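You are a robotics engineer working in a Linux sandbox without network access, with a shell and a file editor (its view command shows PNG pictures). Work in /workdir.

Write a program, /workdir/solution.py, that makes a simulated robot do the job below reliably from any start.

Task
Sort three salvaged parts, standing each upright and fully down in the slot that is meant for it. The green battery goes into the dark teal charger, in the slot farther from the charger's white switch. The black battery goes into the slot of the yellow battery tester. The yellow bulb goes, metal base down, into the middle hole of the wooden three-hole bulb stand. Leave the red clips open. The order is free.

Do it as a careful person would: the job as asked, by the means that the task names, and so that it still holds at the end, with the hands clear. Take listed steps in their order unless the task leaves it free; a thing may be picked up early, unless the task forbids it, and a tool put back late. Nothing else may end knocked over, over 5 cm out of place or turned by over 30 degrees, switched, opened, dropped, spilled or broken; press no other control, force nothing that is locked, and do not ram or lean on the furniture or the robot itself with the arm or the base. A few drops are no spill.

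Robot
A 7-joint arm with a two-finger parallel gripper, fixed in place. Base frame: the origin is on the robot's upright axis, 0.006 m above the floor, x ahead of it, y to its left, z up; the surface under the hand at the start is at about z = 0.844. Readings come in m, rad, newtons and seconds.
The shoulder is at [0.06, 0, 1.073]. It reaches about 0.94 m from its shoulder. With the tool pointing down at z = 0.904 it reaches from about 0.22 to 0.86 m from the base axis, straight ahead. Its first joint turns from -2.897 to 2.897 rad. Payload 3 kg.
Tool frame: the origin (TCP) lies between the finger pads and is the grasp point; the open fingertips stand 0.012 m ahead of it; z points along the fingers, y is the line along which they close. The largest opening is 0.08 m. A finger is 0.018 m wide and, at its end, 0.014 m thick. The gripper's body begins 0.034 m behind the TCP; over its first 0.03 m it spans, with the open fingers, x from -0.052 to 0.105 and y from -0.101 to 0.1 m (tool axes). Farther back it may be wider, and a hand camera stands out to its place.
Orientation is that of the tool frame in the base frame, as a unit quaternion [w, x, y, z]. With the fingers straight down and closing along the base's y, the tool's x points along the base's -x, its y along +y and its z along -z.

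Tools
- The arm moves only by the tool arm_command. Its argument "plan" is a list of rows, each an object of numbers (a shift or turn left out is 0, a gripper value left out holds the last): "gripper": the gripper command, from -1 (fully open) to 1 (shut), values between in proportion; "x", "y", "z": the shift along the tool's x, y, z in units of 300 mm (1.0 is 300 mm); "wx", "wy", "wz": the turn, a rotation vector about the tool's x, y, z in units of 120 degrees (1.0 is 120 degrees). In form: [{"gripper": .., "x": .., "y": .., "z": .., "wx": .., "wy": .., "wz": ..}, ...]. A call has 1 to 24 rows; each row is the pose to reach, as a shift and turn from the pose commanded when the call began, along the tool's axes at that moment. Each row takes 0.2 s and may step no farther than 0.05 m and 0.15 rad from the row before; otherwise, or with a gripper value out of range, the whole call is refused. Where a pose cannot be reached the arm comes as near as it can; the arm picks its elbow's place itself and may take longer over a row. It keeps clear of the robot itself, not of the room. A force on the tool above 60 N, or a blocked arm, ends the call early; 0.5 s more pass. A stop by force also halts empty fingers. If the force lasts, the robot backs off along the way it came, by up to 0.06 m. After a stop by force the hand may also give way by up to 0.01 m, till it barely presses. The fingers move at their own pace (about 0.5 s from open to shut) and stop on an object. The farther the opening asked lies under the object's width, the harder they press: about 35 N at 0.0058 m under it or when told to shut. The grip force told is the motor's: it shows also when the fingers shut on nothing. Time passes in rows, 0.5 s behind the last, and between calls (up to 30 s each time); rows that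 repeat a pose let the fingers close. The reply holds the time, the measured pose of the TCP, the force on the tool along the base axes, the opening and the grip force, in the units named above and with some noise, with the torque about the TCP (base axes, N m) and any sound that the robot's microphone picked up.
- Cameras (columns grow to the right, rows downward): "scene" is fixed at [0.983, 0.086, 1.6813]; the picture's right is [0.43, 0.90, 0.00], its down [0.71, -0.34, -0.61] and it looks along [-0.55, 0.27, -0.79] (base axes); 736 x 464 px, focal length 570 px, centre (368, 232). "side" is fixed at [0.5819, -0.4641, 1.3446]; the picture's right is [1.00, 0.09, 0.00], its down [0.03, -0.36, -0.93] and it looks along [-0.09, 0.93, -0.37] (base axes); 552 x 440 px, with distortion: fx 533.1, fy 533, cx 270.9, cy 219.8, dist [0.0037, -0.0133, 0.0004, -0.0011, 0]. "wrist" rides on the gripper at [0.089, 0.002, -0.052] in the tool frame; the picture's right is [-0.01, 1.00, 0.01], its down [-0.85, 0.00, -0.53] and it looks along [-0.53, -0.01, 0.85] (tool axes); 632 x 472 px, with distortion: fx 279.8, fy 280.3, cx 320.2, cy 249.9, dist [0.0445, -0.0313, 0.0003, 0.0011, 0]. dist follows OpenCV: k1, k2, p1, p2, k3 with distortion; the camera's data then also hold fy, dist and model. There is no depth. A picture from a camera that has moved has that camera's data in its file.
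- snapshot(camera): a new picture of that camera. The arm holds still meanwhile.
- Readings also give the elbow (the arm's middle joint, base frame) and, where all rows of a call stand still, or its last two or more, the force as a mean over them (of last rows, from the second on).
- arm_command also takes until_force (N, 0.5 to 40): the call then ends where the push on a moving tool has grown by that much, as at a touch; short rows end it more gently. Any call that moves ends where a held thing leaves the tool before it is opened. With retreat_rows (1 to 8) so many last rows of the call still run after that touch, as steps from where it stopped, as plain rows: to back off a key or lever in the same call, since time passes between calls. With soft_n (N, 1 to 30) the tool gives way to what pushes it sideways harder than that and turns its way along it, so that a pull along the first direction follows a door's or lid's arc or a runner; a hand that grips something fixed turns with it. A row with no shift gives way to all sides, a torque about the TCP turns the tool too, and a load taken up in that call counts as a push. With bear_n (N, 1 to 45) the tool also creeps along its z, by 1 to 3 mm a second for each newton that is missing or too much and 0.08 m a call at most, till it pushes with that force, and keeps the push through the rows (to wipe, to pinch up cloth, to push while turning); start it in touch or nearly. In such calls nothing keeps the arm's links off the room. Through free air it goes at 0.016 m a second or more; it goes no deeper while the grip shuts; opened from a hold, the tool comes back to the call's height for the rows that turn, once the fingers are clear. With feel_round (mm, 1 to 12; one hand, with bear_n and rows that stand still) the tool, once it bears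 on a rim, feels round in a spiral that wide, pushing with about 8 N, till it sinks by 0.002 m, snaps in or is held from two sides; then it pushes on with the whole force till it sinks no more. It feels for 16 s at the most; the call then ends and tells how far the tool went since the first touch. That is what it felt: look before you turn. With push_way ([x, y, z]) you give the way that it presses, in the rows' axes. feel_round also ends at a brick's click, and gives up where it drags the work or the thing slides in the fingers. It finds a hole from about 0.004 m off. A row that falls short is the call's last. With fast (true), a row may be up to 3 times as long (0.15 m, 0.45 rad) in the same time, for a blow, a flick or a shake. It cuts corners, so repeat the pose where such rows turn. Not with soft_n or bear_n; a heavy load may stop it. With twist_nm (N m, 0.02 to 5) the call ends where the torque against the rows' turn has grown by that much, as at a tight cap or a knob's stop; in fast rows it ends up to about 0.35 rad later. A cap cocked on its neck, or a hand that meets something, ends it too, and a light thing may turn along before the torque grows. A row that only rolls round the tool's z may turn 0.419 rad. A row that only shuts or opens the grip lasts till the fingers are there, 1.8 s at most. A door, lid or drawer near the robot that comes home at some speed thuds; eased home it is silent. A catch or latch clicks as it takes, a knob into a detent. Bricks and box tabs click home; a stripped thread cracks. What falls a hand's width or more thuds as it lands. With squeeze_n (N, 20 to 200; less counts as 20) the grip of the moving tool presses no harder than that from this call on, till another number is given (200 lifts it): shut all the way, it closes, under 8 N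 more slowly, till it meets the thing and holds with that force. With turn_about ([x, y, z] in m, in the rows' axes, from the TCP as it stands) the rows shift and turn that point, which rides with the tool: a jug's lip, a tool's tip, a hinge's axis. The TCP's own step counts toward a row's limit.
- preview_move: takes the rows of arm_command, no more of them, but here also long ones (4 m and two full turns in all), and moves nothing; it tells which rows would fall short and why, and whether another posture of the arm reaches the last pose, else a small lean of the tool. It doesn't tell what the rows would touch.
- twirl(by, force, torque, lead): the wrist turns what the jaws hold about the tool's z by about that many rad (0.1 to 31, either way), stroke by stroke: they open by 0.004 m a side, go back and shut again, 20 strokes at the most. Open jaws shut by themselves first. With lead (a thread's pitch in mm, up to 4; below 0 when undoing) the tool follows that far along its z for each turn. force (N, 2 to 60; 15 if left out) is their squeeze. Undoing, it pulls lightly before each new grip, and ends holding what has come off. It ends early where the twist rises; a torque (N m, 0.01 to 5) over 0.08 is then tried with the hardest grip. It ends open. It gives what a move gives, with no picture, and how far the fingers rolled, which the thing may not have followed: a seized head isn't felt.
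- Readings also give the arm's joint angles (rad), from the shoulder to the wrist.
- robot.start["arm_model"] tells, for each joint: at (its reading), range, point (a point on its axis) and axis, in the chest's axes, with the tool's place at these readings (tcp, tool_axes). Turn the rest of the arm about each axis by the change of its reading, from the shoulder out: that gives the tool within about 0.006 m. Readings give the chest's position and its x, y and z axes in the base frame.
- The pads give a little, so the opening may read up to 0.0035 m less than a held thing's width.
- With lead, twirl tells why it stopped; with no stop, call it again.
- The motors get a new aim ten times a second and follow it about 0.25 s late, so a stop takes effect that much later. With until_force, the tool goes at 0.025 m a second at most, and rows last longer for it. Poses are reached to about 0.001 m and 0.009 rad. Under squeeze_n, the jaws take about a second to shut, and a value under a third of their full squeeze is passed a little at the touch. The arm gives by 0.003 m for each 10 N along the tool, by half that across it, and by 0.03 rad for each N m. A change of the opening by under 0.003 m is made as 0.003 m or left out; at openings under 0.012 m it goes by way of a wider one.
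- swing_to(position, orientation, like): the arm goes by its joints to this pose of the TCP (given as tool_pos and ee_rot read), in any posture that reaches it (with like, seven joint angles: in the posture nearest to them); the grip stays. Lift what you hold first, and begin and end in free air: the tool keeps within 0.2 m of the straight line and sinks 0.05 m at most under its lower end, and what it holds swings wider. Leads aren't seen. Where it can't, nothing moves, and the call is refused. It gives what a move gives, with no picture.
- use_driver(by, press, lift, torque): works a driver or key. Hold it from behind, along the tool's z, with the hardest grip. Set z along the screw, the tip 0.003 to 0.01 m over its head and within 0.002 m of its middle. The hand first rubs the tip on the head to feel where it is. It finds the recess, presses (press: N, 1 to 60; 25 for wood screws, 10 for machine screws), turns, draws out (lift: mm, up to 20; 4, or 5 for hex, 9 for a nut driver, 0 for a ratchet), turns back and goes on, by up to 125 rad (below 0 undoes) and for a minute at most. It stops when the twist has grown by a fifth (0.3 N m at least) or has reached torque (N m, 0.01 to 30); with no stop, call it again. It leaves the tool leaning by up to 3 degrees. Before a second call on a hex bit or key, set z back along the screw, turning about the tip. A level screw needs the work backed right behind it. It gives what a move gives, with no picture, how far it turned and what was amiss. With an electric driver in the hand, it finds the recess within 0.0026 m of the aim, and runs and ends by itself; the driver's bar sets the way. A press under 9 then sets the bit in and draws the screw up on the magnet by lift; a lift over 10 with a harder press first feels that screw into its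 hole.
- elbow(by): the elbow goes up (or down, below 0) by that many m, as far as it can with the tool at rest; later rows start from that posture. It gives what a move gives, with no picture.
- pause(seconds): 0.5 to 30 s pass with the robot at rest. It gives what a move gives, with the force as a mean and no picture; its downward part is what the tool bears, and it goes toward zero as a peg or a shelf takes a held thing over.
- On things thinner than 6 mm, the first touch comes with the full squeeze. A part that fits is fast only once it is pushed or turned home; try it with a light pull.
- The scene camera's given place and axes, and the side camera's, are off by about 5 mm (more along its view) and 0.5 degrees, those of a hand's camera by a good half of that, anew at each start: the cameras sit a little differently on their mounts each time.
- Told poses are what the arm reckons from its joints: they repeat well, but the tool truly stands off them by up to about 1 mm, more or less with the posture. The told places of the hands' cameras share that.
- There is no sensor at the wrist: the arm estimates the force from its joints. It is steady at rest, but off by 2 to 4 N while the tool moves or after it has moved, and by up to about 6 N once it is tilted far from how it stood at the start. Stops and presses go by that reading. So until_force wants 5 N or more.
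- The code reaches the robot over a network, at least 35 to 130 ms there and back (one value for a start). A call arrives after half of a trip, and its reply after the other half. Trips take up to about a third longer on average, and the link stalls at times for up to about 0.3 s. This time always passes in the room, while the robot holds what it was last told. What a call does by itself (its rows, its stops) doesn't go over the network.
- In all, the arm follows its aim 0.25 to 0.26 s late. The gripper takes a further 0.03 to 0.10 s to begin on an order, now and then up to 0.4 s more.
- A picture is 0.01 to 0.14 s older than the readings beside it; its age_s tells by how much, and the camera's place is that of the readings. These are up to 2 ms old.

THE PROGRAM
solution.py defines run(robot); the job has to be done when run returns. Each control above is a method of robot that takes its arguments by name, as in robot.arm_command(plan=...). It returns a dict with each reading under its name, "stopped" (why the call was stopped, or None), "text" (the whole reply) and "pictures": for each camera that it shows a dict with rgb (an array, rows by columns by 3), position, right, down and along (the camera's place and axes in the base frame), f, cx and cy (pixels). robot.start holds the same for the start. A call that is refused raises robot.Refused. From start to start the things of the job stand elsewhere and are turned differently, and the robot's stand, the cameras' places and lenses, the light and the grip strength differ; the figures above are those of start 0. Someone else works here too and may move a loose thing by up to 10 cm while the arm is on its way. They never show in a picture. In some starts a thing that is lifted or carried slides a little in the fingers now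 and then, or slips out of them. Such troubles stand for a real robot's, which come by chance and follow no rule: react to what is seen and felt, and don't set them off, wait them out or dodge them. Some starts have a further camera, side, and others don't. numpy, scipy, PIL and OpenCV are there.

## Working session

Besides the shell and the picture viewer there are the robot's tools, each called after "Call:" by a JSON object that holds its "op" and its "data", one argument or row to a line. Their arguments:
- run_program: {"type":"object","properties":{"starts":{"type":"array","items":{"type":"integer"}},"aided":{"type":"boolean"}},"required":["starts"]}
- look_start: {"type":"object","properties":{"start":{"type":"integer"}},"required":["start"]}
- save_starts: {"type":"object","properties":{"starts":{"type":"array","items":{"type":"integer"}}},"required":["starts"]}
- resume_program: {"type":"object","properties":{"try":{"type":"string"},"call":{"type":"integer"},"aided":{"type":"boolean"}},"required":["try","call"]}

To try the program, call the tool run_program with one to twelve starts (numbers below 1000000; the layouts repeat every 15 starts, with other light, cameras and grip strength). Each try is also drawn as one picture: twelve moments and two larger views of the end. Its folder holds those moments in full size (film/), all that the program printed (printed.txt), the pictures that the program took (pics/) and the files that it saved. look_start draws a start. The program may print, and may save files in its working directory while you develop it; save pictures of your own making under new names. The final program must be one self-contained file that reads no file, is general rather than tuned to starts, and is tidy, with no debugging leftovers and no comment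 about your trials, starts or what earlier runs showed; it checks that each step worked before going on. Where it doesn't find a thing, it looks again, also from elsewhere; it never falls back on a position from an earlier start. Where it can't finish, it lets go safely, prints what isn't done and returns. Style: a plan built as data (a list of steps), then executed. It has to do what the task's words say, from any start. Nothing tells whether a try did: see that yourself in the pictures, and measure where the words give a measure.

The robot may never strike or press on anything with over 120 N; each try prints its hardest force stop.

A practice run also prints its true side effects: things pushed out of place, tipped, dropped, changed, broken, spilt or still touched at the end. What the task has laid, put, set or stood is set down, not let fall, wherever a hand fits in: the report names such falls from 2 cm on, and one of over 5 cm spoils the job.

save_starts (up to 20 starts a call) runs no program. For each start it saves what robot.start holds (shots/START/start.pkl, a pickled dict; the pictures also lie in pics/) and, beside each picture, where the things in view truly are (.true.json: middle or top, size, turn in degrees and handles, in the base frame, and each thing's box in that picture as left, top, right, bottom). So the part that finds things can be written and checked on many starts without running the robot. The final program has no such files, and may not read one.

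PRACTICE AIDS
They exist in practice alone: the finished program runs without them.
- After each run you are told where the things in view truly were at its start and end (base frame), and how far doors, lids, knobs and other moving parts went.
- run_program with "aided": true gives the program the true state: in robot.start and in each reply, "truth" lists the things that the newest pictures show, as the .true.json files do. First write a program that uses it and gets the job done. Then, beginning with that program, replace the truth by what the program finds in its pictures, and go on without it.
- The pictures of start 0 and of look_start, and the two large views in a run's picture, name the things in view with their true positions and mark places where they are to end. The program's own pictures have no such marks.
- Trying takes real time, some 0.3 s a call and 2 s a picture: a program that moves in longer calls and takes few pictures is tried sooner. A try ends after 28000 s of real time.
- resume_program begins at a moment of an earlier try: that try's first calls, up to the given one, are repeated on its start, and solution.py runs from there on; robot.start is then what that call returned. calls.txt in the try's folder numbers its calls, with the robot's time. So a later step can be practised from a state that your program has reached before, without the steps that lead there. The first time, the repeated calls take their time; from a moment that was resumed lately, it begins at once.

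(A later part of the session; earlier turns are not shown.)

```bash
cd /workdir; ls runs | tail -8; cat runs/026_start116/notes.txt | cut -c1-220 | head -150
```

```text
024_start115
025_start111
026_start111
026_start113
026_start116
026_start117
026_start118
026_start47
[0] candidates charger 1 [(0.22, array([0.84 , 0.193, 0.884]))]
[0] candidates tester 1 [(0.2, array([ 0.448, -0.112,  0.878]))]
[0] candidates bulb stand 1 [(0.27, array([ 0.618, -0.081,  0.862])), (0.11, array([ 0.936, -0.267,  0.862]))]
[0] candidates red box 1 [(0.26, array([0.703, 0.249, 0.91 ]))]
[0] candidates tray 1 [(0.16, array([0.592, 0.156, 0.87 ]))]
[0] candidates green battery 1 [(0.3, array([0.553, 0.126, 0.893]))]
[0] candidates black battery 1 [(0.3, array([0.593, 0.114, 0.893]))]
[0] candidates yellow bulb 1 [(0.28, array([ 0.848, -0.185,  0.965])), (0.11, array([ 0.594, -0.495,  0.937]))]
[0] STEP survey ()
[2] travel 1 [ 0.56 -0.44  0.    2.32  0.    1.26 -0.  ] off 0.0
[4] travel 1 [ 0.33 -0.61  0.    2.54  0.    0.92  0.  ] off 0.01
[6] travel 1 [ 0.1  -0.44 -0.    2.32  0.    1.26 -0.  ] off 0.0
[8] travel 1 [-0.13 -0.61 -0.    2.54 -0.    0.92  0.  ] off 0.0
[10] mount [-2.195 -2.756 -3.145  4.391  3.763  1.719] [0.75  0.386]
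[10] candidates charger 5 [(1.71, array([0.821, 0.193, 0.884]))]
[10] candidates tester 5 [(0.83, array([ 0.448, -0.109,  0.878]))]
[10] candidates bulb stand 5 [(2.32, array([ 0.597, -0.08 ,  0.862])), (1.25, array([0.547, 0.042, 0.862])), (0.12, array([ 0.935, -0.266,  0.862]))]
[10] candidates red box 5 [(3.28, array([0.694, 0.246, 0.91 ]))]
[10] candidates tray 5 [(3.17, array([0.573, 0.149, 0.87 ]))]
[10] candidates green battery 5 [(3.18, array([0.54 , 0.124, 0.894]))]
[10] candidates black battery 5 [(3.93, array([0.583, 0.114, 0.89 ])), (0.27, array([0.501, 0.218, 0.893])), (0.25, array([ 0.962, -0.12 ,  0.897]))]
[10] candidates yellow bulb 5 [(1.78, array([ 0.851, -0.195,  0.951])), (0.17, array([ 0.413, -0.047,  0.936]))]
[10] STEP calibrate ()
[10] look tester -0.9 0.25
[11] travel 1 [-0.06 -0.29  0.01  2.55 -0.35  0.98  0.44] off 0.01
[12] look tester 1.2 0.27
[15] travel 2 [-0.26 -0.53 -0.02  2.77 -0.01  0.9  -1.56] off 0.02
[16] look tester 0.0 0.9
[17] travel 1 [ 0.02 -0.51 -0.01  2.74 -0.26  0.94 -1.34] off 0.01
[18] candidates tester 3 [(1.96, array([ 0.438, -0.104,  0.878]))]
[18] measure tester 3 [ 0.437 -0.104  0.869] moved [-10.8   5.5  -8.7] support 0.88  ERR [-0.9 -0.7 -0.7]
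[18] measure tester 3 [ 0.437 -0.104  0.869] moved [-1.4  0.3 -8.7] support 0.91  ERR [-0.9 -0.7 -0.7]
[18] mount [-1.842 -2.719 -3.184  4.773  1.307  1.996] [0.705 0.545 0.865] ERR [-0.9 -0.8 -0.7]
[18] STEP find_wall ()
[18] look charger 0.9 0.47
[20] travel 1 [ 0.14  0.25  0.05  1.99  0.24  0.59 -2.77] off 0.05
[21] look charger -0.9 0.53
[23] travel 1 [ 0.42  0.35 -0.04  1.93 -0.82  0.55 -1.72] off 0.02
[24] candidates charger 2 [(1.11, array([0.831, 0.196, 0.875]))]
[24] measure charger 2 [0.831 0.195 0.876] moved [10.7  2.7 -8.1] support 0.73  ERR [ 0.3 -1.6 -0.1]
[24] measure charger 2 [0.831 0.195 0.876] moved [ 0.7 -0.8  0.6] support 0.73  ERR [ 0.3 -1.6 -0.2]
[24] STEP clear_hand ('yellow bulb', 'bulb stand')
[24] STEP find_holder ('yellow bulb', 'bulb stand')
[24] look bulb stand 0.9 0.47
[26] travel 1 [-0.18 -0.47 -0.04  2.7   0.26  0.6  -2.83] off 0.05
[27] look bulb stand -0.9 0.53
[29] travel 1 [ 0.17 -0.3  -0.    2.62 -0.89  0.61 -1.53] off 0.01
[30] candidates bulb stand 2 [(1.03, array([ 0.607, -0.086,  0.853]))]
[30] measure bulb stand 2 [ 0.608 -0.086  0.854] moved [10.5 -6.3 -8.5] support 0.88  ERR [-1.4 -1.1  0.5]
[30] measure bulb stand 2 [ 0.608 -0.086  0.853] moved [ 0.5 -0.3  0.2] support 0.88  ERR [-1.3 -1.1  0.4]
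[30] STEP find_part ('yellow bulb', 'bulb stand')
[30] look yellow bulb 0.7 0.68
[32] travel 1 [-0.39  0.46  0.06  1.5   0.27  1.05 -2.76] off 0.05
[33] look yellow bulb -0.7 1.07
[37] travel 2 [-0.04  0.41 -0.04  1.82 -1.1   0.59 -1.5 ] off 0.01
[38] candidates yellow bulb 2 [(1.11, array([ 0.839, -0.189,  0.957])), (0.23, array([ 0.846, -0.18 ,  0.933])), (0.19, array([ 0.843, -0.206,  0.929]))]
[38] measure yellow bulb 2 [ 0.84  -0.189  0.957] moved [-11.1   6.4   5.5] support 0.90  ERR [-0.4 -1.  -1. ]
[38] measure yellow bulb 2 [ 0.84  -0.189  0.957] moved [ 0.1 -0.4 -0.5] support 0.90  ERR [-0.4 -1.  -1. ]
[38] measure yellow bulb 2 [ 0.841 -0.178  0.942] moved [-5.2  1.6  9.3] support 0.27  ERR [  1.    9.7 -16.2]
[38] measure yellow bulb 2 [ 0.843 -0.204  0.931] moved [-0.5  1.7  1.9] support 0.29  ERR [  2.6 -16.5 -27. ]
[38] STEP stand_up ('yellow bulb', 'bulb stand')
[38] STEP choose_grip ('yellow bulb', 'bulb stand')
[38] grip [  0.  -28.   97.5] 0.77 pick yaw 101
[38] STEP grasp ('yellow bulb', 'bulb stand')
[42] travel 1 [-0.23  0.52 -0.03  1.62  0.21  0.52  1.21] off 0.03
[43] measure yellow bulb 1 [ 0.84  -0.188  0.958] moved [0.5 1.  1. ] support 0.93  ERR [ 0.1  0.1 -0.1]
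[45] measure yellow bulb 1 [ 0.84  -0.188  0.957] moved [0.4 0.6 0.4] support 0.86  ERR [ 0.  -0.4 -0.6]
[46] STEP lift ('yellow bulb', 'bulb stand')
[48] in hand [ 0.4 -0.1  2.8] [-0.5  0. ] support 0.89 ERR [-0.4 -0.4  0. ]
[49] STEP carry ('yellow bulb', 'bulb stand')
[51] travel 1 [-0.21 -0.1   0.01  2.36  0.6   0.56  0.44] off 0.01
[52] in hand [-0.5 -0.1  3.8] [ 4. -1.] support 0.93 ERR [-0.1 -0.1 -0.1]
[52] measure bulb stand 1 [ 0.609 -0.085  0.854] moved [0.9 1.2 0.7] support 0.98  ERR [-0.5  0.1  1.2]
[52] STEP insert ('yellow bulb', 'bulb stand')
[55] short 1.8 True [-0.1  0.1  0.7] TRUE OFFSET [-3. -1. 54.] tilt 6
[56] press [-0.078 -1.048  0.   ] [0.7 0.1 5.6]
[58] home 1.7 TRUE OFFSET [-3.  0. 54.] tilt 6
[58] STEP release ('yellow bulb', 'bulb stand')
[60] STEP inspect ('yellow bulb', 'bulb stand')
[60] look yellow bulb 1.2 0.48
[64] travel 1 [-0.32 -0.29  0.01  2.51  0.37  0.83 -2.93] off 0.01
[65] look yellow bulb -1.2 1.09
[69] travel 2 [ 0.27 -0.01  0.01  2.4  -1.09  0.99 -1.23] off 0.02
[70] measure yellow bulb 2 [ 0.609 -0.081  0.926] moved [ 1.3  5.3 -3.9] support 0.16  ERR [ 7.  -2.7 -2.4]
[70] measure yellow bulb 2 [ 0.61  -0.081  0.936] moved [2.4 4.6 1.5] support 0.25  ERR [ 8.  -3.5  8. ]
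[70] measure yellow bulb 2 [ 0.612 -0.088  0.945] moved [ 4.1 -1.7  3. ] support 0.18  ERR [ 9.8 -9.8 16.5]
[72] travel 1 [ 0.56 -0.44  0.    2.34  0.    1.24 -0.  ] off 0.01
[74] travel 1 [ 0.33 -0.6   0.    2.56  0.    0.89 -0.  ] off 0.01
[76] travel 1 [ 0.1  -0.43  0.    2.33  0.    1.24 -0.  ] off 0.0
[78] travel 1 [-0.13 -0.61 -0.    2.56  0.    0.89  0.  ] off 0.0
[80] candidates bulb stand 5 [(0.65, array([0.549, 0.05 , 0.853])), (0.17, array([ 0.607, -0.076,  0.853])), (0.13, array([ 0.701, -0.16 ,  0.853]))]
[80] look bulb stand 0.9 0.59
[83] travel 1 [ 0.08 -0.6  -0.02  2.78 -0.16  0.79 -2.48] off 0.02
[84] look bulb stand -0.9 0.58
[86] travel 1 [ 0.46 -0.44  0.    2.77 -0.89  0.64 -1.49] off 0.01
[87] candidates bulb stand 2 [(0.41, array([0.583, 0.05 , 0.853])), (0.26, array([0.577, 0.07 , 0.853])), (0.26, array([0.563, 0.046, 0.853]))]
[87] measure bulb stand 2 [0.538 0.044 0.841] moved [-11.4  -6.4 -12.2] support 0.23  ERR [-76.2 128.8 -11.9]
[87] measure bulb stand 2 [0.58  0.061 0.851] moved [-3.6 10.4 -2.6] support 0.18  ERR [-34.5 145.6  -2.3]
[87] measure bulb stand 2 [0.58  0.063 0.84 ] moved [  2.8  -7.2 -13.1] support 0.17  ERR [-34.  148.  -12.8]
[87] measure bulb stand 2 [0.563 0.053 0.855] moved [-0.1  7.3  1.3] support 0.21  ERR [-50.9 138.5   1.6]
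[87] candidates bulb stand 1 []
[87] look bulb stand 0.9 0.47
[89] travel 1 [-0.28 -0.09 -0.02  2.35  0.29  0.57 -2.84] off 0.02
[90] look bulb stand -0.9 0.53
[92] travel 1 [-0.18  0.04  0.17  2.28 -0.89  0.58 -1.6 ] off 0.18
[93] candidates bulb stand 2 []
[93] measure bulb stand 2 [ 0.694 -0.17   0.86 ] moved [ -6.7 -10.6   6.9] support 0.12  ERR [ 80.4 -85.4   7.2]
[93] candidates bulb stand 1 []
[95] travel 1 [ 0.89 -0.44  0.02  2.34  0.01  1.24 -0.01] off 0.02
[97] travel 1 [ 0.44 -0.61  0.01  2.56  0.02  0.89 -0.01] off 0.02
[99] travel 1 [-0.02 -0.43 -0.    2.33  0.    1.24 -0.  ] off 0.0
[101] travel 1 [-0.47 -0.61 -0.01  2.56 -0.01  0.89  0.01] off 0.01
[103] candidates bulb stand 5 [(0.3, array([ 0.613, -0.072,  0.853])), (0.14, array([0.549, 0.048, 0.853])), (0.12, array([ 0.699, -0.168,  0.853]))]
[103] look bulb stand 0.9 0.59
[106] travel 1 [ 0.06 -0.59 -0.    2.78 -0.15  0.79 -2.48] off 0.01
[107] look bulb stand -0.9 0.58
[109] travel 1 [ 0.46 -0.44  0.    2.77 -0.89  0.64 -1.49] off 0.01
[110] candidates bulb stand 2 [(0.26, array([0.583, 0.05 , 0.853])), (0.23, array([0.577, 0.07 , 0.853])), (0.23, array([0.557, 0.052, 0.853]))]
[110] measure bulb stand 2 [0.537 0.041 0.847] moved [-11.7  -7.   -6.5] support 0.23  ERR [-76.5 126.2  -6.2]
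[110] measure bulb stand 2 [0.579 0.049 0.864] moved [-4.3 -1.  10.7] support 0.12  ERR [-35.1 134.2  11. ]
[110] measure bulb stand 2 [0.58  0.062 0.84 ] moved [  2.4  -7.7 -13.1] support 0.24  ERR [-34.4 147.5 -12.8]
[110] measure bulb stand 2 [0.566 0.058 0.841] moved [  8.8   5.4 -12.7] support 0.28  ERR [-48.  142.6 -12.4]
[110] candidates bulb stand 1 []
[110] look bulb stand 0.9 0.47
[112] travel 1 [-0.27 -0.09 -0.03  2.35  0.29  0.56 -2.85] off 0.04
[113] look bulb stand -0.9 0.53
[115] travel 1 [-0.17  0.04  0.16  2.28 -0.89  0.58 -1.6 ] off 0.17
[116] candidates bulb stand 2 []
[116] measure bulb stand 2 [ 0.695 -0.176  0.851] moved [-4.6 -8.4 -2.5] support 0.08  ERR [ 80.6 -91.2  -2.3]
[116] candidates bulb stand 1 []
[117] TROUBLE the bulb stand was not found
[117] STEP inspect ('yellow bulb', 'bulb stand')
[117] look yellow bulb 1.2 0.48
[120] travel 1 [-0.31 -0.29  0.01  2.51  0.38  0.83 -2.93] off 0.0
[121] look yellow bulb -1.2 1.09
[125] travel 2 [ 0.26 -0.    0.02  2.39 -1.09  1.   -1.23] off 0.04
[126] measure yellow bulb 2 [ 0.609 -0.079  0.929] moved [ 1.6  7.5 -0.7] support 0.22  ERR [ 7.3 -0.6  0.8]
[126] measure yellow bulb 2 [ 0.61  -0.082  0.937] moved [2.1 3.6 2.7] support 0.22  ERR [ 7.8 -4.5  9.2]
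[126] measure yellow bulb 2 [ 0.609 -0.081  0.943] moved [1.6 5.  1.9] support 0.19  ERR [ 7.3 -3.1 15.4]
[128] travel 1 [ 0.56 -0.44  0.01  2.34  0.    1.24  0.  ] off 0.01
[130] travel 1 [ 0.33 -0.61  0.01  2.56  0.    0.89 -0.01] off 0.01
[132] travel 1 [ 0.1  -0.44 -0.    2.34  0.    1.24 -0.  ] off 0.0
[134] travel 1 [-0.13 -0.61 -0.01  2.56  0.    0.9  -0.  ] off 0.01
[136] candidates bulb stand 5 [(0.65, array([0.549, 0.05 , 0.853])), (0.17, array([ 0.607, -0.076,  0.853])), (0.13, array([ 0.701, -0.16 ,  0.853]))]
[136] look bulb stand 0.9 0.59
[139] travel 1 [ 0.07 -0.6  -0.01  2.78 -0.16  0.79 -2.48] off 0.01
[140] look bulb stand -0.9 0.58
[142] travel 1 [ 0.46 -0.44  0.    2.77 -0.9   0.64 -1.49] off 0.01
[143] candidates bulb stand 2 [(0.38, array([0.583, 0.05 , 0.853])), (0.33, array([0.571, 0.058, 0.853])), (0.19, array([0.583, 0.07 , 0.853]))]
[143] measure bulb stand 2 [0.536 0.045 0.846] moved [-13.6  -5.3  -6.8] support 0.19  ERR [-78.5 129.9  -6.5]
```

```bash
cd /workdir/dev; wc -l parts/*; cat parts/i_worker*
```

```text
  113 parts/a_head.py
  191 parts/b_arm.py
   42 parts/c_view.py
  197 parts/d_edges.py
  103 parts/e_shapes.py
  269 parts/f_find.py
   84 parts/g_bench.py
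  146 parts/h_mover.py
  464 parts/i_worker.py
   50 parts/j_plan.py
   69 parts/z_log.py
 1728 total
# ---------------------------------------------------------------- the steps of the job

Grip = namedtuple("Grip", "pitch roll yaw")
Choice = namedtuple("Choice", "merit pose how")
by_merit = attrgetter("merit")
LIFT = 0.033
HARDEST_PUSH = 46


class Worker:
    """The steps of which the plan is made; each checks its outcome and raises Trouble if it is bad."""

    def __init__(self, robot):
        self.bench = Bench()
        self.mover = Mover(robot, self.bench)
        self.arm, self.kinematics = self.mover.arm, self.mover.kinematics
        scene = View(robot.start["pictures"]["scene"])
        eye, sight = scene.camera.p, scene.camera.R[:, 2]
        self.ahead = self.mover.outward(eye + sight * (self.bench.table - eye[2]) / sight[2])
        places = [place.p for name in THINGS for place in self.candidates(name, [scene])[:1]]
        if places:
            self.ahead = self.mover.outward(np.median(places, axis=0))
        self.finger_fits = []
        self.grip = self.pick = self.held = self.in_hand = self.taken_from = None
        self.stood_at, self.rim_touches = {}, Counter()

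    # ------------------------------------------------------------ finding

    def look_around(self, spread):
        angles = self.ahead + np.linspace(spread, -spread, 4)
        return list(map(self.mover.overview, angles, (0, -0.3, 0, -0.3))) + [self.mover.snap_scene()]

    def candidates(self, name, views):
        return self.bench.candidates(name, views, self.kinematics.shoulder + 0.55 * heading(self.ahead), 0.55)

    def guesses(self, name):
        """Where to look for a thing: where it was last seen, then where ever wider searches show it."""
        if name in self.bench.poses:
            yield self.bench.poses[name]
        self.bench.may_lie |= {name} & PARTS.keys()
        for spread in (0.35, 0.7):
            yield from self.candidates(name, self.look_around(spread))

    def find(self, name, looks):
        """Looks at a thing from two sides or more and measures its place."""
        for guess in self.guesses(name):
            for turned in (0.0, 0.4):
                try:
                    views = [self.mover.look(name, guess, side + turned, *rest) for side, *rest in looks]
                except NoWay:
                    continue
                fit = self.bench.locate(name, views, guess)
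                if fit:
                    return fit
                places = self.bench.candidates(name, views[-1:], guess.p, Bench.NEAR)
                if not places:
                    break
                guess = places[0]
        raise Trouble(f"the {name} was not found")

    def survey(self):
        """Finds everything roughly, and from its fingers how the wrist camera sits."""
        views = self.look_around(0.35)
        self.finger_fits = [Fit(partial(finger_edges, side), Pose(np.zeros(3), np.eye(3)), np.zeros(6), views[:-1], rides=True)
                            for side in (1, -1)]
        adjust(self.finger_fits, (35, 10, 3, 0), self.bench.mount)
        note("mount", self.bench.mount.amounts * Mount.SLACK * 1e3, np.array([f.support() for f in self.finger_fits]))
        for name in THINGS:
            for place in self.candidates(name, views)[:1]:
                self.bench.poses[name] = place
        if "charger" in self.bench.poses:
            self.bench.wall = placed(WALL_BODY, self.bench.poses["charger"])

    def calibrate(self):
        """Measures the wrist camera's place and the table's height, with the tester as a gauge."""
        gauge = self.find("tester", [(-0.9, 0.5, np.pi), (1.2, 0.5, -np.pi / 2), (0.0, 0.1, -0.3)])
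        for fit in self.finger_fits:
            fit.views = fit.views + gauge.views
        adjust(self.finger_fits + [gauge], (6, 2, 0, 0), self.bench.mount)
        note("mount", self.bench.mount.amounts * Mount.SLACK * 1e3, np.array([f.support() for f in self.finger_fits + [gauge]]), FIT=("tester", gauge))
        if gauge.support() < Bench.ENOUGH_SUPPORT:
            raise Trouble("the pictures of the tester do not agree")
        self.bench.poses["tester"] = gauge.pose
        self.bench.table, self.bench.calibrated = gauge.pose.p[2] - TESTER_HEIGHT, True

    def find_wall(self):
        self.find_holder(None, "charger")
        self.bench.wall = placed(WALL_BODY, self.bench.poses["charger"])

    def find_holder(self, part, holder):
        self.find(holder, [(0.9, 0.4), (-0.9, 0.4)])

    def find_part(self, part, holder):
        """Finds the part, and from the same pictures the other parts that stand near it."""
        fit = self.find(part, [(0.7, 0.6), (-0.7, 0.6)])
        for other in PARTS.keys() & self.bench.poses.keys() - {part}:
            if apart(self.bench.poses[other].p, fit.pose.p) < 0.15:
                self.bench.locate(other, fit.views, self.bench.poses[other])

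    def still_there(self, name, view, tolerance):
        known = self.bench.poses[name]
        fit = self.bench.measure(name, [view], known, reaches=(5, 2, 0))
        return fit is not None and apart(fit.pose.p[:2], known.p[:2]) < tolerance

    # ------------------------------------------------------------ choosing the grip

    def seat(self, part, holder):
        """The part's pose when it is fully down."""
        return Pose(self.bench.poses[holder].p - PARTS[part].foot * UP, np.eye(3))

    def back_of(self, holder):
        """The direction of the holder's far side."""
        pose = self.bench.poses[holder]
        flipped = holder == "bulb stand" and pose.R[:, 1] @ heading(self.mover.outward(pose.p)) < 0
        return bearing(pose.R[:, 1]) + np.pi * flipped

    def merit(self, room, pose, opening, lift=LIFT):
        """How freely the hand can come to a pose, lift from it and back out of it; 0 where it cannot."""
        poses = [pose, shifted(pose, lift * UP), shifted(pose, -0.03 * pose.R[:, 2]), shifted(pose, -0.07 * pose.R[:, 2])]
        gap = min(room.hand_gap(each, opening) for each in poses)
        joints = self.kinematics.posture(pose) if gap > 0.001 else None
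        if joints is None:
            return 0.0
        postures = [self.kinematics.inverse(each, joints) for each in poses]
        if any(posture is None or np.abs(posture - joints).max() > 0.7 for posture in postures):
            return 0.0
        links = min(room.links_gap(self.kinematics, posture) for posture in postures)
        strain = max(map(self.kinematics.strain, postures))
        return np.sqrt(ramp(gap, 0.001, 0.015) * ramp(links, 0.005, 0.025)) * np.exp(-1.5 * strain)

    def best_yaw(self, room, origin, hand, *how):
        """Turns the hand's pose, given from a standing part's origin, round the part to where it does best."""
        best = Choice(0.0, None, None)
        for turned in sorted(np.radians(np.arange(-180, 180, 7.5)), key=abs):
            share = 1 - 0.1 * abs(turned)
            if share < best.merit:
                break
            pose = compose(Pose(origin, turn(UP * turned)), hand)
            best = max(best, Choice(share * self.merit(room, pose, *how), pose, turned), key=by_merit)
        return best

    def choose_grip(self, part, holder):
        """Chooses a lean of the hand that leaves room both where the part is and where it goes."""
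        room, origin = self.bench.room(without=part), self.bench.poses[part].p
        back, opening, best = self.back_of(holder), PARTS[part].opening, 0.0

        def hand(*angles):
            return Pose(PARTS[part].waist * UP - hand_axes(*angles) @ PARTS[part].in_hand, hand_axes(*angles))

        for pitch, roll, square in np.radians(PARTS[part].grips):
            put = self.best_yaw(room, self.seat(part, holder).p, hand(back + square, pitch, roll), opening)
            if put.merit > best:
                pick = self.best_yaw(room, origin, hand(self.mover.outward(origin) + square - 0.2, pitch, roll), opening)
                if put.merit * pick.merit > best:
                    best, self.grip, self.pick = put.merit * pick.merit, Grip(pitch, roll, square + put.how), pick.pose
        if not best:
            raise Trouble(f"there is no room for the hand round the {part} or the {holder}")
        note("grip", np.degrees(self.grip), round(best, 2), "pick yaw %.0f" % np.degrees(wrapped(bearing(self.pick.R[:, 0]) - self.mover.outward(origin))))

    def put_axes(self, holder):
        return hand_axes(self.back_of(holder) + self.grip.yaw, self.grip.pitch, self.grip.roll)

    # ------------------------------------------------------------ taking up

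    def hold(self, part, in_hand):
        self.held, self.in_hand = part, in_hand
        self.mover.load = placed(THINGS[part].body, in_hand) if part else NO_SPHERES

    def holding(self):
        return bool(self.held) and self.arm.opening > PARTS[self.held].width / 2

    def approach(self, part, opening):
        """Brings the open fingers round the part, and sees on the way that it is still there."""
        self.arm.fingers(opening)
        above = shifted(self.pick, -0.07 * self.pick.R[:, 2])
        self.mover.travel(above, self.kinematics.inverse(above, self.kinematics.posture(self.pick)))
        if not self.still_there(part, self.mover.snap(), 0.005):
            raise PartLost("it has been moved")
        self.mover.line(self.pick, step=0.01, until_force=10)
        if upright(self.bench.poses[part]) and not self.still_there(part, self.mover.snap(), 0.003):
            raise PartLost("it has been moved")
        if self.pick.p[2] < self.bench.table + 0.027 and self.arm.feel(shifted(self.pick, -0.01 * UP), 6):
            self.arm.line(shifted(self.arm.aim, 0.0005 * UP))

    def close(self, part):
        self.arm.fingers(0, squeeze_n=PARTS[part].squeeze)
        origin, axes = compose(invert(self.arm.pose), self.bench.poses[part])
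        by_ends = abs(axes[1, 2]) > 0.9
        if abs(self.arm.opening - (PARTS[part].top - PARTS[part].foot if by_ends else PARTS[part].width)) > 0.004:
            raise PartLost("the fingers did not close on it")
        if not by_ends:
            axis = unit(axes[:, 2] * [1, PARTS[part] is BULB, 1])
            x = unit(np.cross([0, 1, 0], axis))
            origin, axes = origin * [1, 0, 1], np.column_stack([x, np.cross(axis, x), axis])
        self.taken_from = self.bench.poses.pop(part)
        self.hold(part, Pose(origin, axes))

    def grasp(self, part, holder):
        self.stood_at[part] = self.bench.poses[part].p
        self.approach(part, PARTS[part].opening)
        self.close(part)

    def lift(self, part, holder=None):
        """Lifts the part clear, and sees that it has stayed between the fingers."""
        taken = self.in_hand
        self.mover.line(shifted(self.pick, LIFT * UP), step=0.008)
        self.measure_in_hand(self.mover.snap())
        if apart(self.in_hand.p, taken.p) > 0.007:
            raise PartLost("it slid in the fingers")
        self.mover.line(shifted(self.arm.aim, -0.05 * self.pick.R[:, 2]), step=0.015)

    def measure_in_hand(self, view):
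        """Sees how far the part has slid or turned between the fingers."""
        best, pose = Bench.ENOUGH_SUPPORT, self.in_hand
        for slid, *turned in PARTS[self.held].slips if upright(self.taken_from) else [(0, 0, 0)]:
            guess = compose(self.in_hand, Pose(-slid * UP, turn([*turned, 0])))
            fit = Fit(THINGS[self.held].edges, guess, PARTS[self.held].play, [view], rides=True, weight=0.5)
            adjust([fit], (10, 4, 1, 0))
            if fit.support() > best + 0.02:
                best, pose = fit.support(), fit.pose
                note("in hand", (fit.pose.p * 1e3).round(1), np.degrees(turn_vector(self.in_hand.R.T @ fit.pose.R)[:2]).round(1), "support %.2f" % fit.support(), FIT=(self.held, fit))
            if best > 0.88:
                break
        self.hold(self.held, pose)

    # ------------------------------------------------------------ setting down

    def hand_for(self, target, axes):
        """The hand's pose, near the given axes, at which the held part has the target's origin and axis."""
        axes = least_turn(axes @ self.in_hand.R[:, 2], target.R[:, 2]) @ axes
        return Pose(target.p - axes @ self.in_hand.p, axes)

    def carry(self, part, holder):
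        """Brings the part to where the camera sees both it and the slot, and checks both."""
        for _ in range(3):
            put = self.hand_for(self.seat(part, holder), self.put_axes(holder))
            poses = [shifted(put, turn(UP * bearing(put.R[:, 0])) @ shift) for shift in PARTS[part].stand_offs]
            self.mover.travel(min(poses, key=lambda pose: round(self.kinematics.strain(self.kinematics.posture(pose)), 1)))
            view = self.mover.snap()
            self.measure_in_hand(view)
            if self.still_there(holder, view, 0.002):
                return
            self.find_holder(part, holder)
        raise Trouble(f"the {holder} does not stay where it was")

    def lower(self, put, lowest, probes):
        """Lowers the part by touch, also a little to each side if need be; tells whether it got down."""
        for aside in [np.zeros(3)] + [0.002 * heading(2 * np.pi * k / probes) for k in range(probes)]:
            if aside.any():
                self.mover.line(shifted(put, (self.arm.aim.p[2] - put.p[2]) * UP + aside))
            touched = self.arm.feel(shifted(put, aside + max(lowest - put.p[2], -0.012) * UP), 7)
            note("short %.1f" % ((self.arm.pose.p[2] - put.p[2]) * 1e3), touched, self.arm.force, SNAP=(self.held, dict(SORTING)[self.held]))
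            if not touched or self.arm.pose.p[2] - put.p[2] < PARTS[self.held].sunk or not self.holding():
                return True
            self.mover.line(shifted(self.arm.aim, 0.006 * UP))
        return False

    def insert(self, part, holder):
        """Lowers the part into its slot, and pushes on till it stands or the fingertips are at the collar."""
        put = self.hand_for(self.seat(part, holder), self.put_axes(holder))
        above = shifted(put, (COLLAR_HEIGHT + 0.015) * UP)
        lowest = self.bench.poses[holder].p[2] + COLLAR_HEIGHT + fingertip_depth(put.R) + 0.0005
        self.mover.line(above, step=0.015)
        if not self.lower(put, lowest, probes=6 * (self.rim_touches[part] % 2)):
            self.rim_touches[part] += 1
            self.mover.line(shifted(self.arm.aim, 0.015 * UP))
            self.back_out(0.04)
            raise Trouble("it met the rim of the slot")
        if self.holding():
            self.arm.press_down(max(put.p[2] + 0.002, lowest + 0.001), HARDEST_PUSH)
            note("home %.1f" % ((self.arm.pose.p[2] - put.p[2]) * 1e3), SNAP=(part, holder))

    def touch(self, pose):
        """Brings the shut fingertips down on what lies under the pose; tells whether they met it."""
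        self.arm.fingers(0)
        self.mover.travel(shifted(pose, 0.01 * UP - 0.06 * pose.R[:, 2]))
        self.mover.line(shifted(pose, 0.01 * UP), step=0.015)
        return self.arm.feel(shifted(pose, -0.012 * UP), 7)

    def back_out(self, distance=0.07):
        self.arm.line(shifted(self.arm.aim, -distance * self.arm.aim.R[:, 2]), step=0.015)

    def release(self, part, holder=None):
        origin, axes = compose(self.arm.pose, self.in_hand)
        self.bench.poses[part] = Pose(origin, np.eye(3) if upright(Pose(origin, axes)) else axes)
        self.hold(None, None)
        self.arm.fingers(self.arm.opening + 0.014)
        self.back_out()

    def set_down(self, target, axes):
        """Sets the held part down somewhere else than in its slot."""
        put = self.hand_for(target, axes)
        if apart(self.arm.pose.p, put.p) > 0.045:
            self.mover.travel(shifted(put, LIFT * UP - 0.05 * put.R[:, 2]))
            self.measure_in_hand(self.mover.snap())
            put = self.hand_for(target, axes)
        self.mover.line(shifted(put, min(self.arm.aim.p[2] - put.p[2], LIFT) * UP), step=0.015)
        if PARTS[self.held] is BATTERY:
            self.arm.feel(shifted(put, -0.012 * UP), 6)
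        elif not self.lower(put, self.bench.table, probes=6):
            raise Trouble("it could not be set down")
        self.release(self.held)

    def clear_hand(self, part=None, holder=None):
        """Puts a part that is still held back where it came from, and takes the hand out from among the things."""
        part = self.held
        if self.holding():
            self.set_down(self.taken_from, self.pick.R)
        elif part:
            self.bench.poses[part] = Pose(np.r_[self.arm.pose.p[:2], self.taken_from.p[2]], self.taken_from.R)
            self.bench.may_lie.add(part)
            self.hold(None, None)
            self.back_out(0.04)
            self.arm.fingers(PARTS[part].opening)
        elif self.bench.room().hand_gap(self.arm.pose, self.arm.opening) < 0.015:
            self.arm.fingers(self.arm.opening + 0.008)
            self.back_out()

    def give_up(self):
        """Empties the hand; a part that cannot be put back is lowered till it rests on something."""
        for _ in range(2):
            with suppress(Trouble):
                self.clear_hand()
        if self.held:
            with suppress(Trouble):
                self.arm.feel(shifted(self.arm.aim, (self.bench.table - self.arm.aim.p[2]) * UP), 6)
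                self.release(self.held)

    def withdraw(self):
        self.mover.overview(self.ahead, 0)

    # ------------------------------------------------------------ a part that has fallen over

    def low_pose(self, part, lying, grip):
        """The hand's pose, with its fingertips just over the floor, for a grip round a lying part."""
        axis = lying.R[:, 2]
        axes = hand_axes(bearing(axis) + grip.yaw + grip.skew, grip.pitch)
        raised = max(fingertip_depth(axes) - PARTS[part].width / 2, 0) + 0.003
        return Pose(lying.p + grip.along * axis + grip.aside * np.cross(UP, axis) - raised / np.cos(grip.pitch) * axes[:, 2], axes)

    def best_low_grip(self, room, part, lying, grips):
        room = Room(room.spheres, room.table - 0.01)
        poses = [self.low_pose(part, lying, grip) for grip in grips]
        return max((Choice(self.merit(room, pose, grip.opening) * np.cos(grip.skew) ** 3 * np.cos(grip.pitch), pose, grip)
                    for pose, grip in zip(poses, grips)), key=by_merit)

    def roll_inward(self, room, part, tray):
        """Rolls a battery that lies along the tray's rim a little way off it, under the shut fingertips."""
        origin, axis = self.bench.poses[part].p, self.bench.poses[part].R[:, 2]
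        inward = np.cross(UP, axis) * np.sign(np.cross(UP, axis) @ (tray.p - origin))
        tips = [(0, 0.014), (np.pi, 0.014), (np.pi / 2, 0.009), (-np.pi / 2, 0.009)]
        for overlap, (yaw, half_tip), along in itertools.product(
                (0.012, 0.008, 0.005, 0.002, -0.002), tips, (-0.017, -0.008, -0.026)):
            place = origin + along * axis + (half_tip - overlap) * inward
            on_top = Pose(np.r_[place[:2], tray.p[2] + 0.01], hand_axes(bearing(axis) + yaw))
            stroke = (0.008 + 1.3 * max(overlap, 0)) * inward
            if self.merit(room, on_top, 0) and self.merit(room, shifted(on_top, stroke), 0):
                note("roll", overlap, yaw, along)
                if self.touch(on_top):
                    self.mover.line(shifted(self.arm.aim, stroke - 0.001 * UP), step=0.003)
                self.back_out()
                return
        raise Trouble("it lies where the fingertips cannot get at it")

    def lay_in_the_open(self, room, part, places, pick, grip):
        """Takes a lying part by whatever grip has room, and lays it where it can be turned upright."""
        lying, best = self.bench.poses[part], Choice(0.0, None, None)
        for place, turned in itertools.product(places[:4], np.radians(np.arange(0, 360, 15))):
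            target = Pose(place + PARTS[part].width / 2 * UP, turn(UP * turned) @ lying.R)
            merit, put, _ = self.best_low_grip(room, part, target, [grip._replace(skew=0)])
            if merit > best.merit:
                merit *= self.best_low_grip(room, part, target, PARTS[part].turning).merit
                best = max(best, Choice(merit, put, target), key=by_merit)
        if not best.merit:
            raise Trouble("there is no room to lay it down")
        note("lay open", grip, round(best.merit, 2), best.how.p)
        self.pick = pick
        self.approach(part, grip.opening)
        self.close(part)
        self.mover.line(shifted(pick, LIFT * UP), step=0.008)
        self.mover.line(shifted(self.arm.aim, -0.05 * pick.R[:, 2]), step=0.015)
        self.set_down(best.how, best.pose.R)

    def turn_up(self, room, part, places, pick):
        """Takes a lying part from above and stands it, from the side, on the bare table or the bulb in its lamp."""
        lying = self.bench.poses[part]
        if PARTS[part] is BULB:
            origins = [self.stood_at[part]] if part in self.stood_at else []
        else:
            origins = [place - BATTERY_FOOT * UP for place in places]
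        tip_up = turn(UP * (self.mover.outward(lying.p) - bearing(lying.R[:, 2]))) @ least_turn(lying.R[:, 2], UP)
        hand = compose(Pose(-tip_up @ lying.p, tip_up), pick)
        puts = [self.best_yaw(room, origin, hand, PARTS[part].opening)._replace(how=origin) for origin in origins]
        if not any(map(by_merit, puts)):
            raise Trouble("there is no room to stand it up")
        _, put, origin = max(puts, key=by_merit)
        note("turn up", origin, [round(put.merit, 2) for put in puts], self.kinematics.posture(put))
        self.pick = pick
        self.approach(part, PARTS[part].turning[0].opening)
        self.close(part)
        self.lift(part)
        self.set_down(Pose(origin, np.eye(3)), put.R)

    def stand_up(self, part, holder):
        """Sees to it that the part stands upright, so that it can be taken from above."""
        for _ in range(6):
            lying = self.bench.poses[part]
            if upright(lying):
                return
            tray = self.find("tray", [(0.9, 0.3), (-0.9, 0.3)])
            room = self.bench.room(without=part, more=placed(TRAY_RIM, tray.pose))
            places = self.bench.bare_places(self.look_around(0.35), tray.pose.p - 0.16 * heading(self.ahead))
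            turning, fetching = (self.best_low_grip(room, part, lying, grips) for grips in (PARTS[part].turning, PARTS[part].fetching))
            if turning.merit > 0.3:
                self.turn_up(room, part, places, turning.pose)
            elif fetching.merit:
                self.lay_in_the_open(room, part, places, fetching.pose, fetching.how)
            elif PARTS[part] is BATTERY and np.all(np.abs((lying.p - tray.pose.p) @ tray.pose.R) < [0.1, 0.065, 0.02]):
                self.roll_inward(room, part, tray.pose)
            else:
                raise Trouble("it lies where the fingers cannot get round it")
            self.find_part(part, holder)
        raise Trouble("it does not stay upright")

    # ------------------------------------------------------------ checking

    def height_over_seat(self, part, holder):
        seat = self.seat(part, holder)
        for sides in ((1.2, -1.2), (0.6, -0.6)):
            views = [self.mover.look(part, seat, side, 0.6) for side in sides]
            fits = [self.bench.measure(part, views, shifted(seat, height * UP), (8, 3, 0, 0)) for height in (0, 0.005, 0.012)]
            fit = max(filter(None, fits), key=Fit.support, default=None)
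            if fit and apart(fit.pose.p[:2], seat.p[:2]) < 0.01:
                self.bench.poses[part] = fit.pose
                return fit.pose.p[2] - seat.p[2]
            self.find_holder(part, holder)
            seat = self.seat(part, holder)
        raise PartLost("it is not in its slot")

    def press_home(self, part, holder, height):
        """Presses a part that stands proud with the shut fingertips, as upright as there is room for."""
        room, origin = self.bench.room(without=part), self.bench.poses[part].p
        leans = [hand_axes(self.back_of(holder), pitch) for pitch in np.radians(np.arange(0, 41, 8))]
        choices = [self.best_yaw(room, origin, Pose(PARTS[part].top * UP - axes @ [-0.004, 0, 0.011], axes), 0, 0.01)
                   for axes in leans]
        merit, top, _ = max(choices, key=lambda choice: min(choice.merit, 0.4))
        note("press home", [round(choice.merit, 2) for choice in choices])
        if not merit:
            raise Trouble("there is no room to press it home")
        if self.touch(top):
            self.arm.press_down(self.arm.pose.p[2] - height + 0.001, HARDEST_PUSH)
        self.back_out()
        self.arm.fingers(PARTS[part].opening)

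    def inspect(self, part, holder):
        """Sees that the part stands fully down in its slot."""
        height = self.height_over_seat(part, holder)
        note("height %.1f" % (height * 1e3))
        if height > 0.0013:
            self.press_home(part, holder, height)
            if self.height_over_seat(part, holder) > 0.002:
                raise Trouble("it does not go fully down")
```

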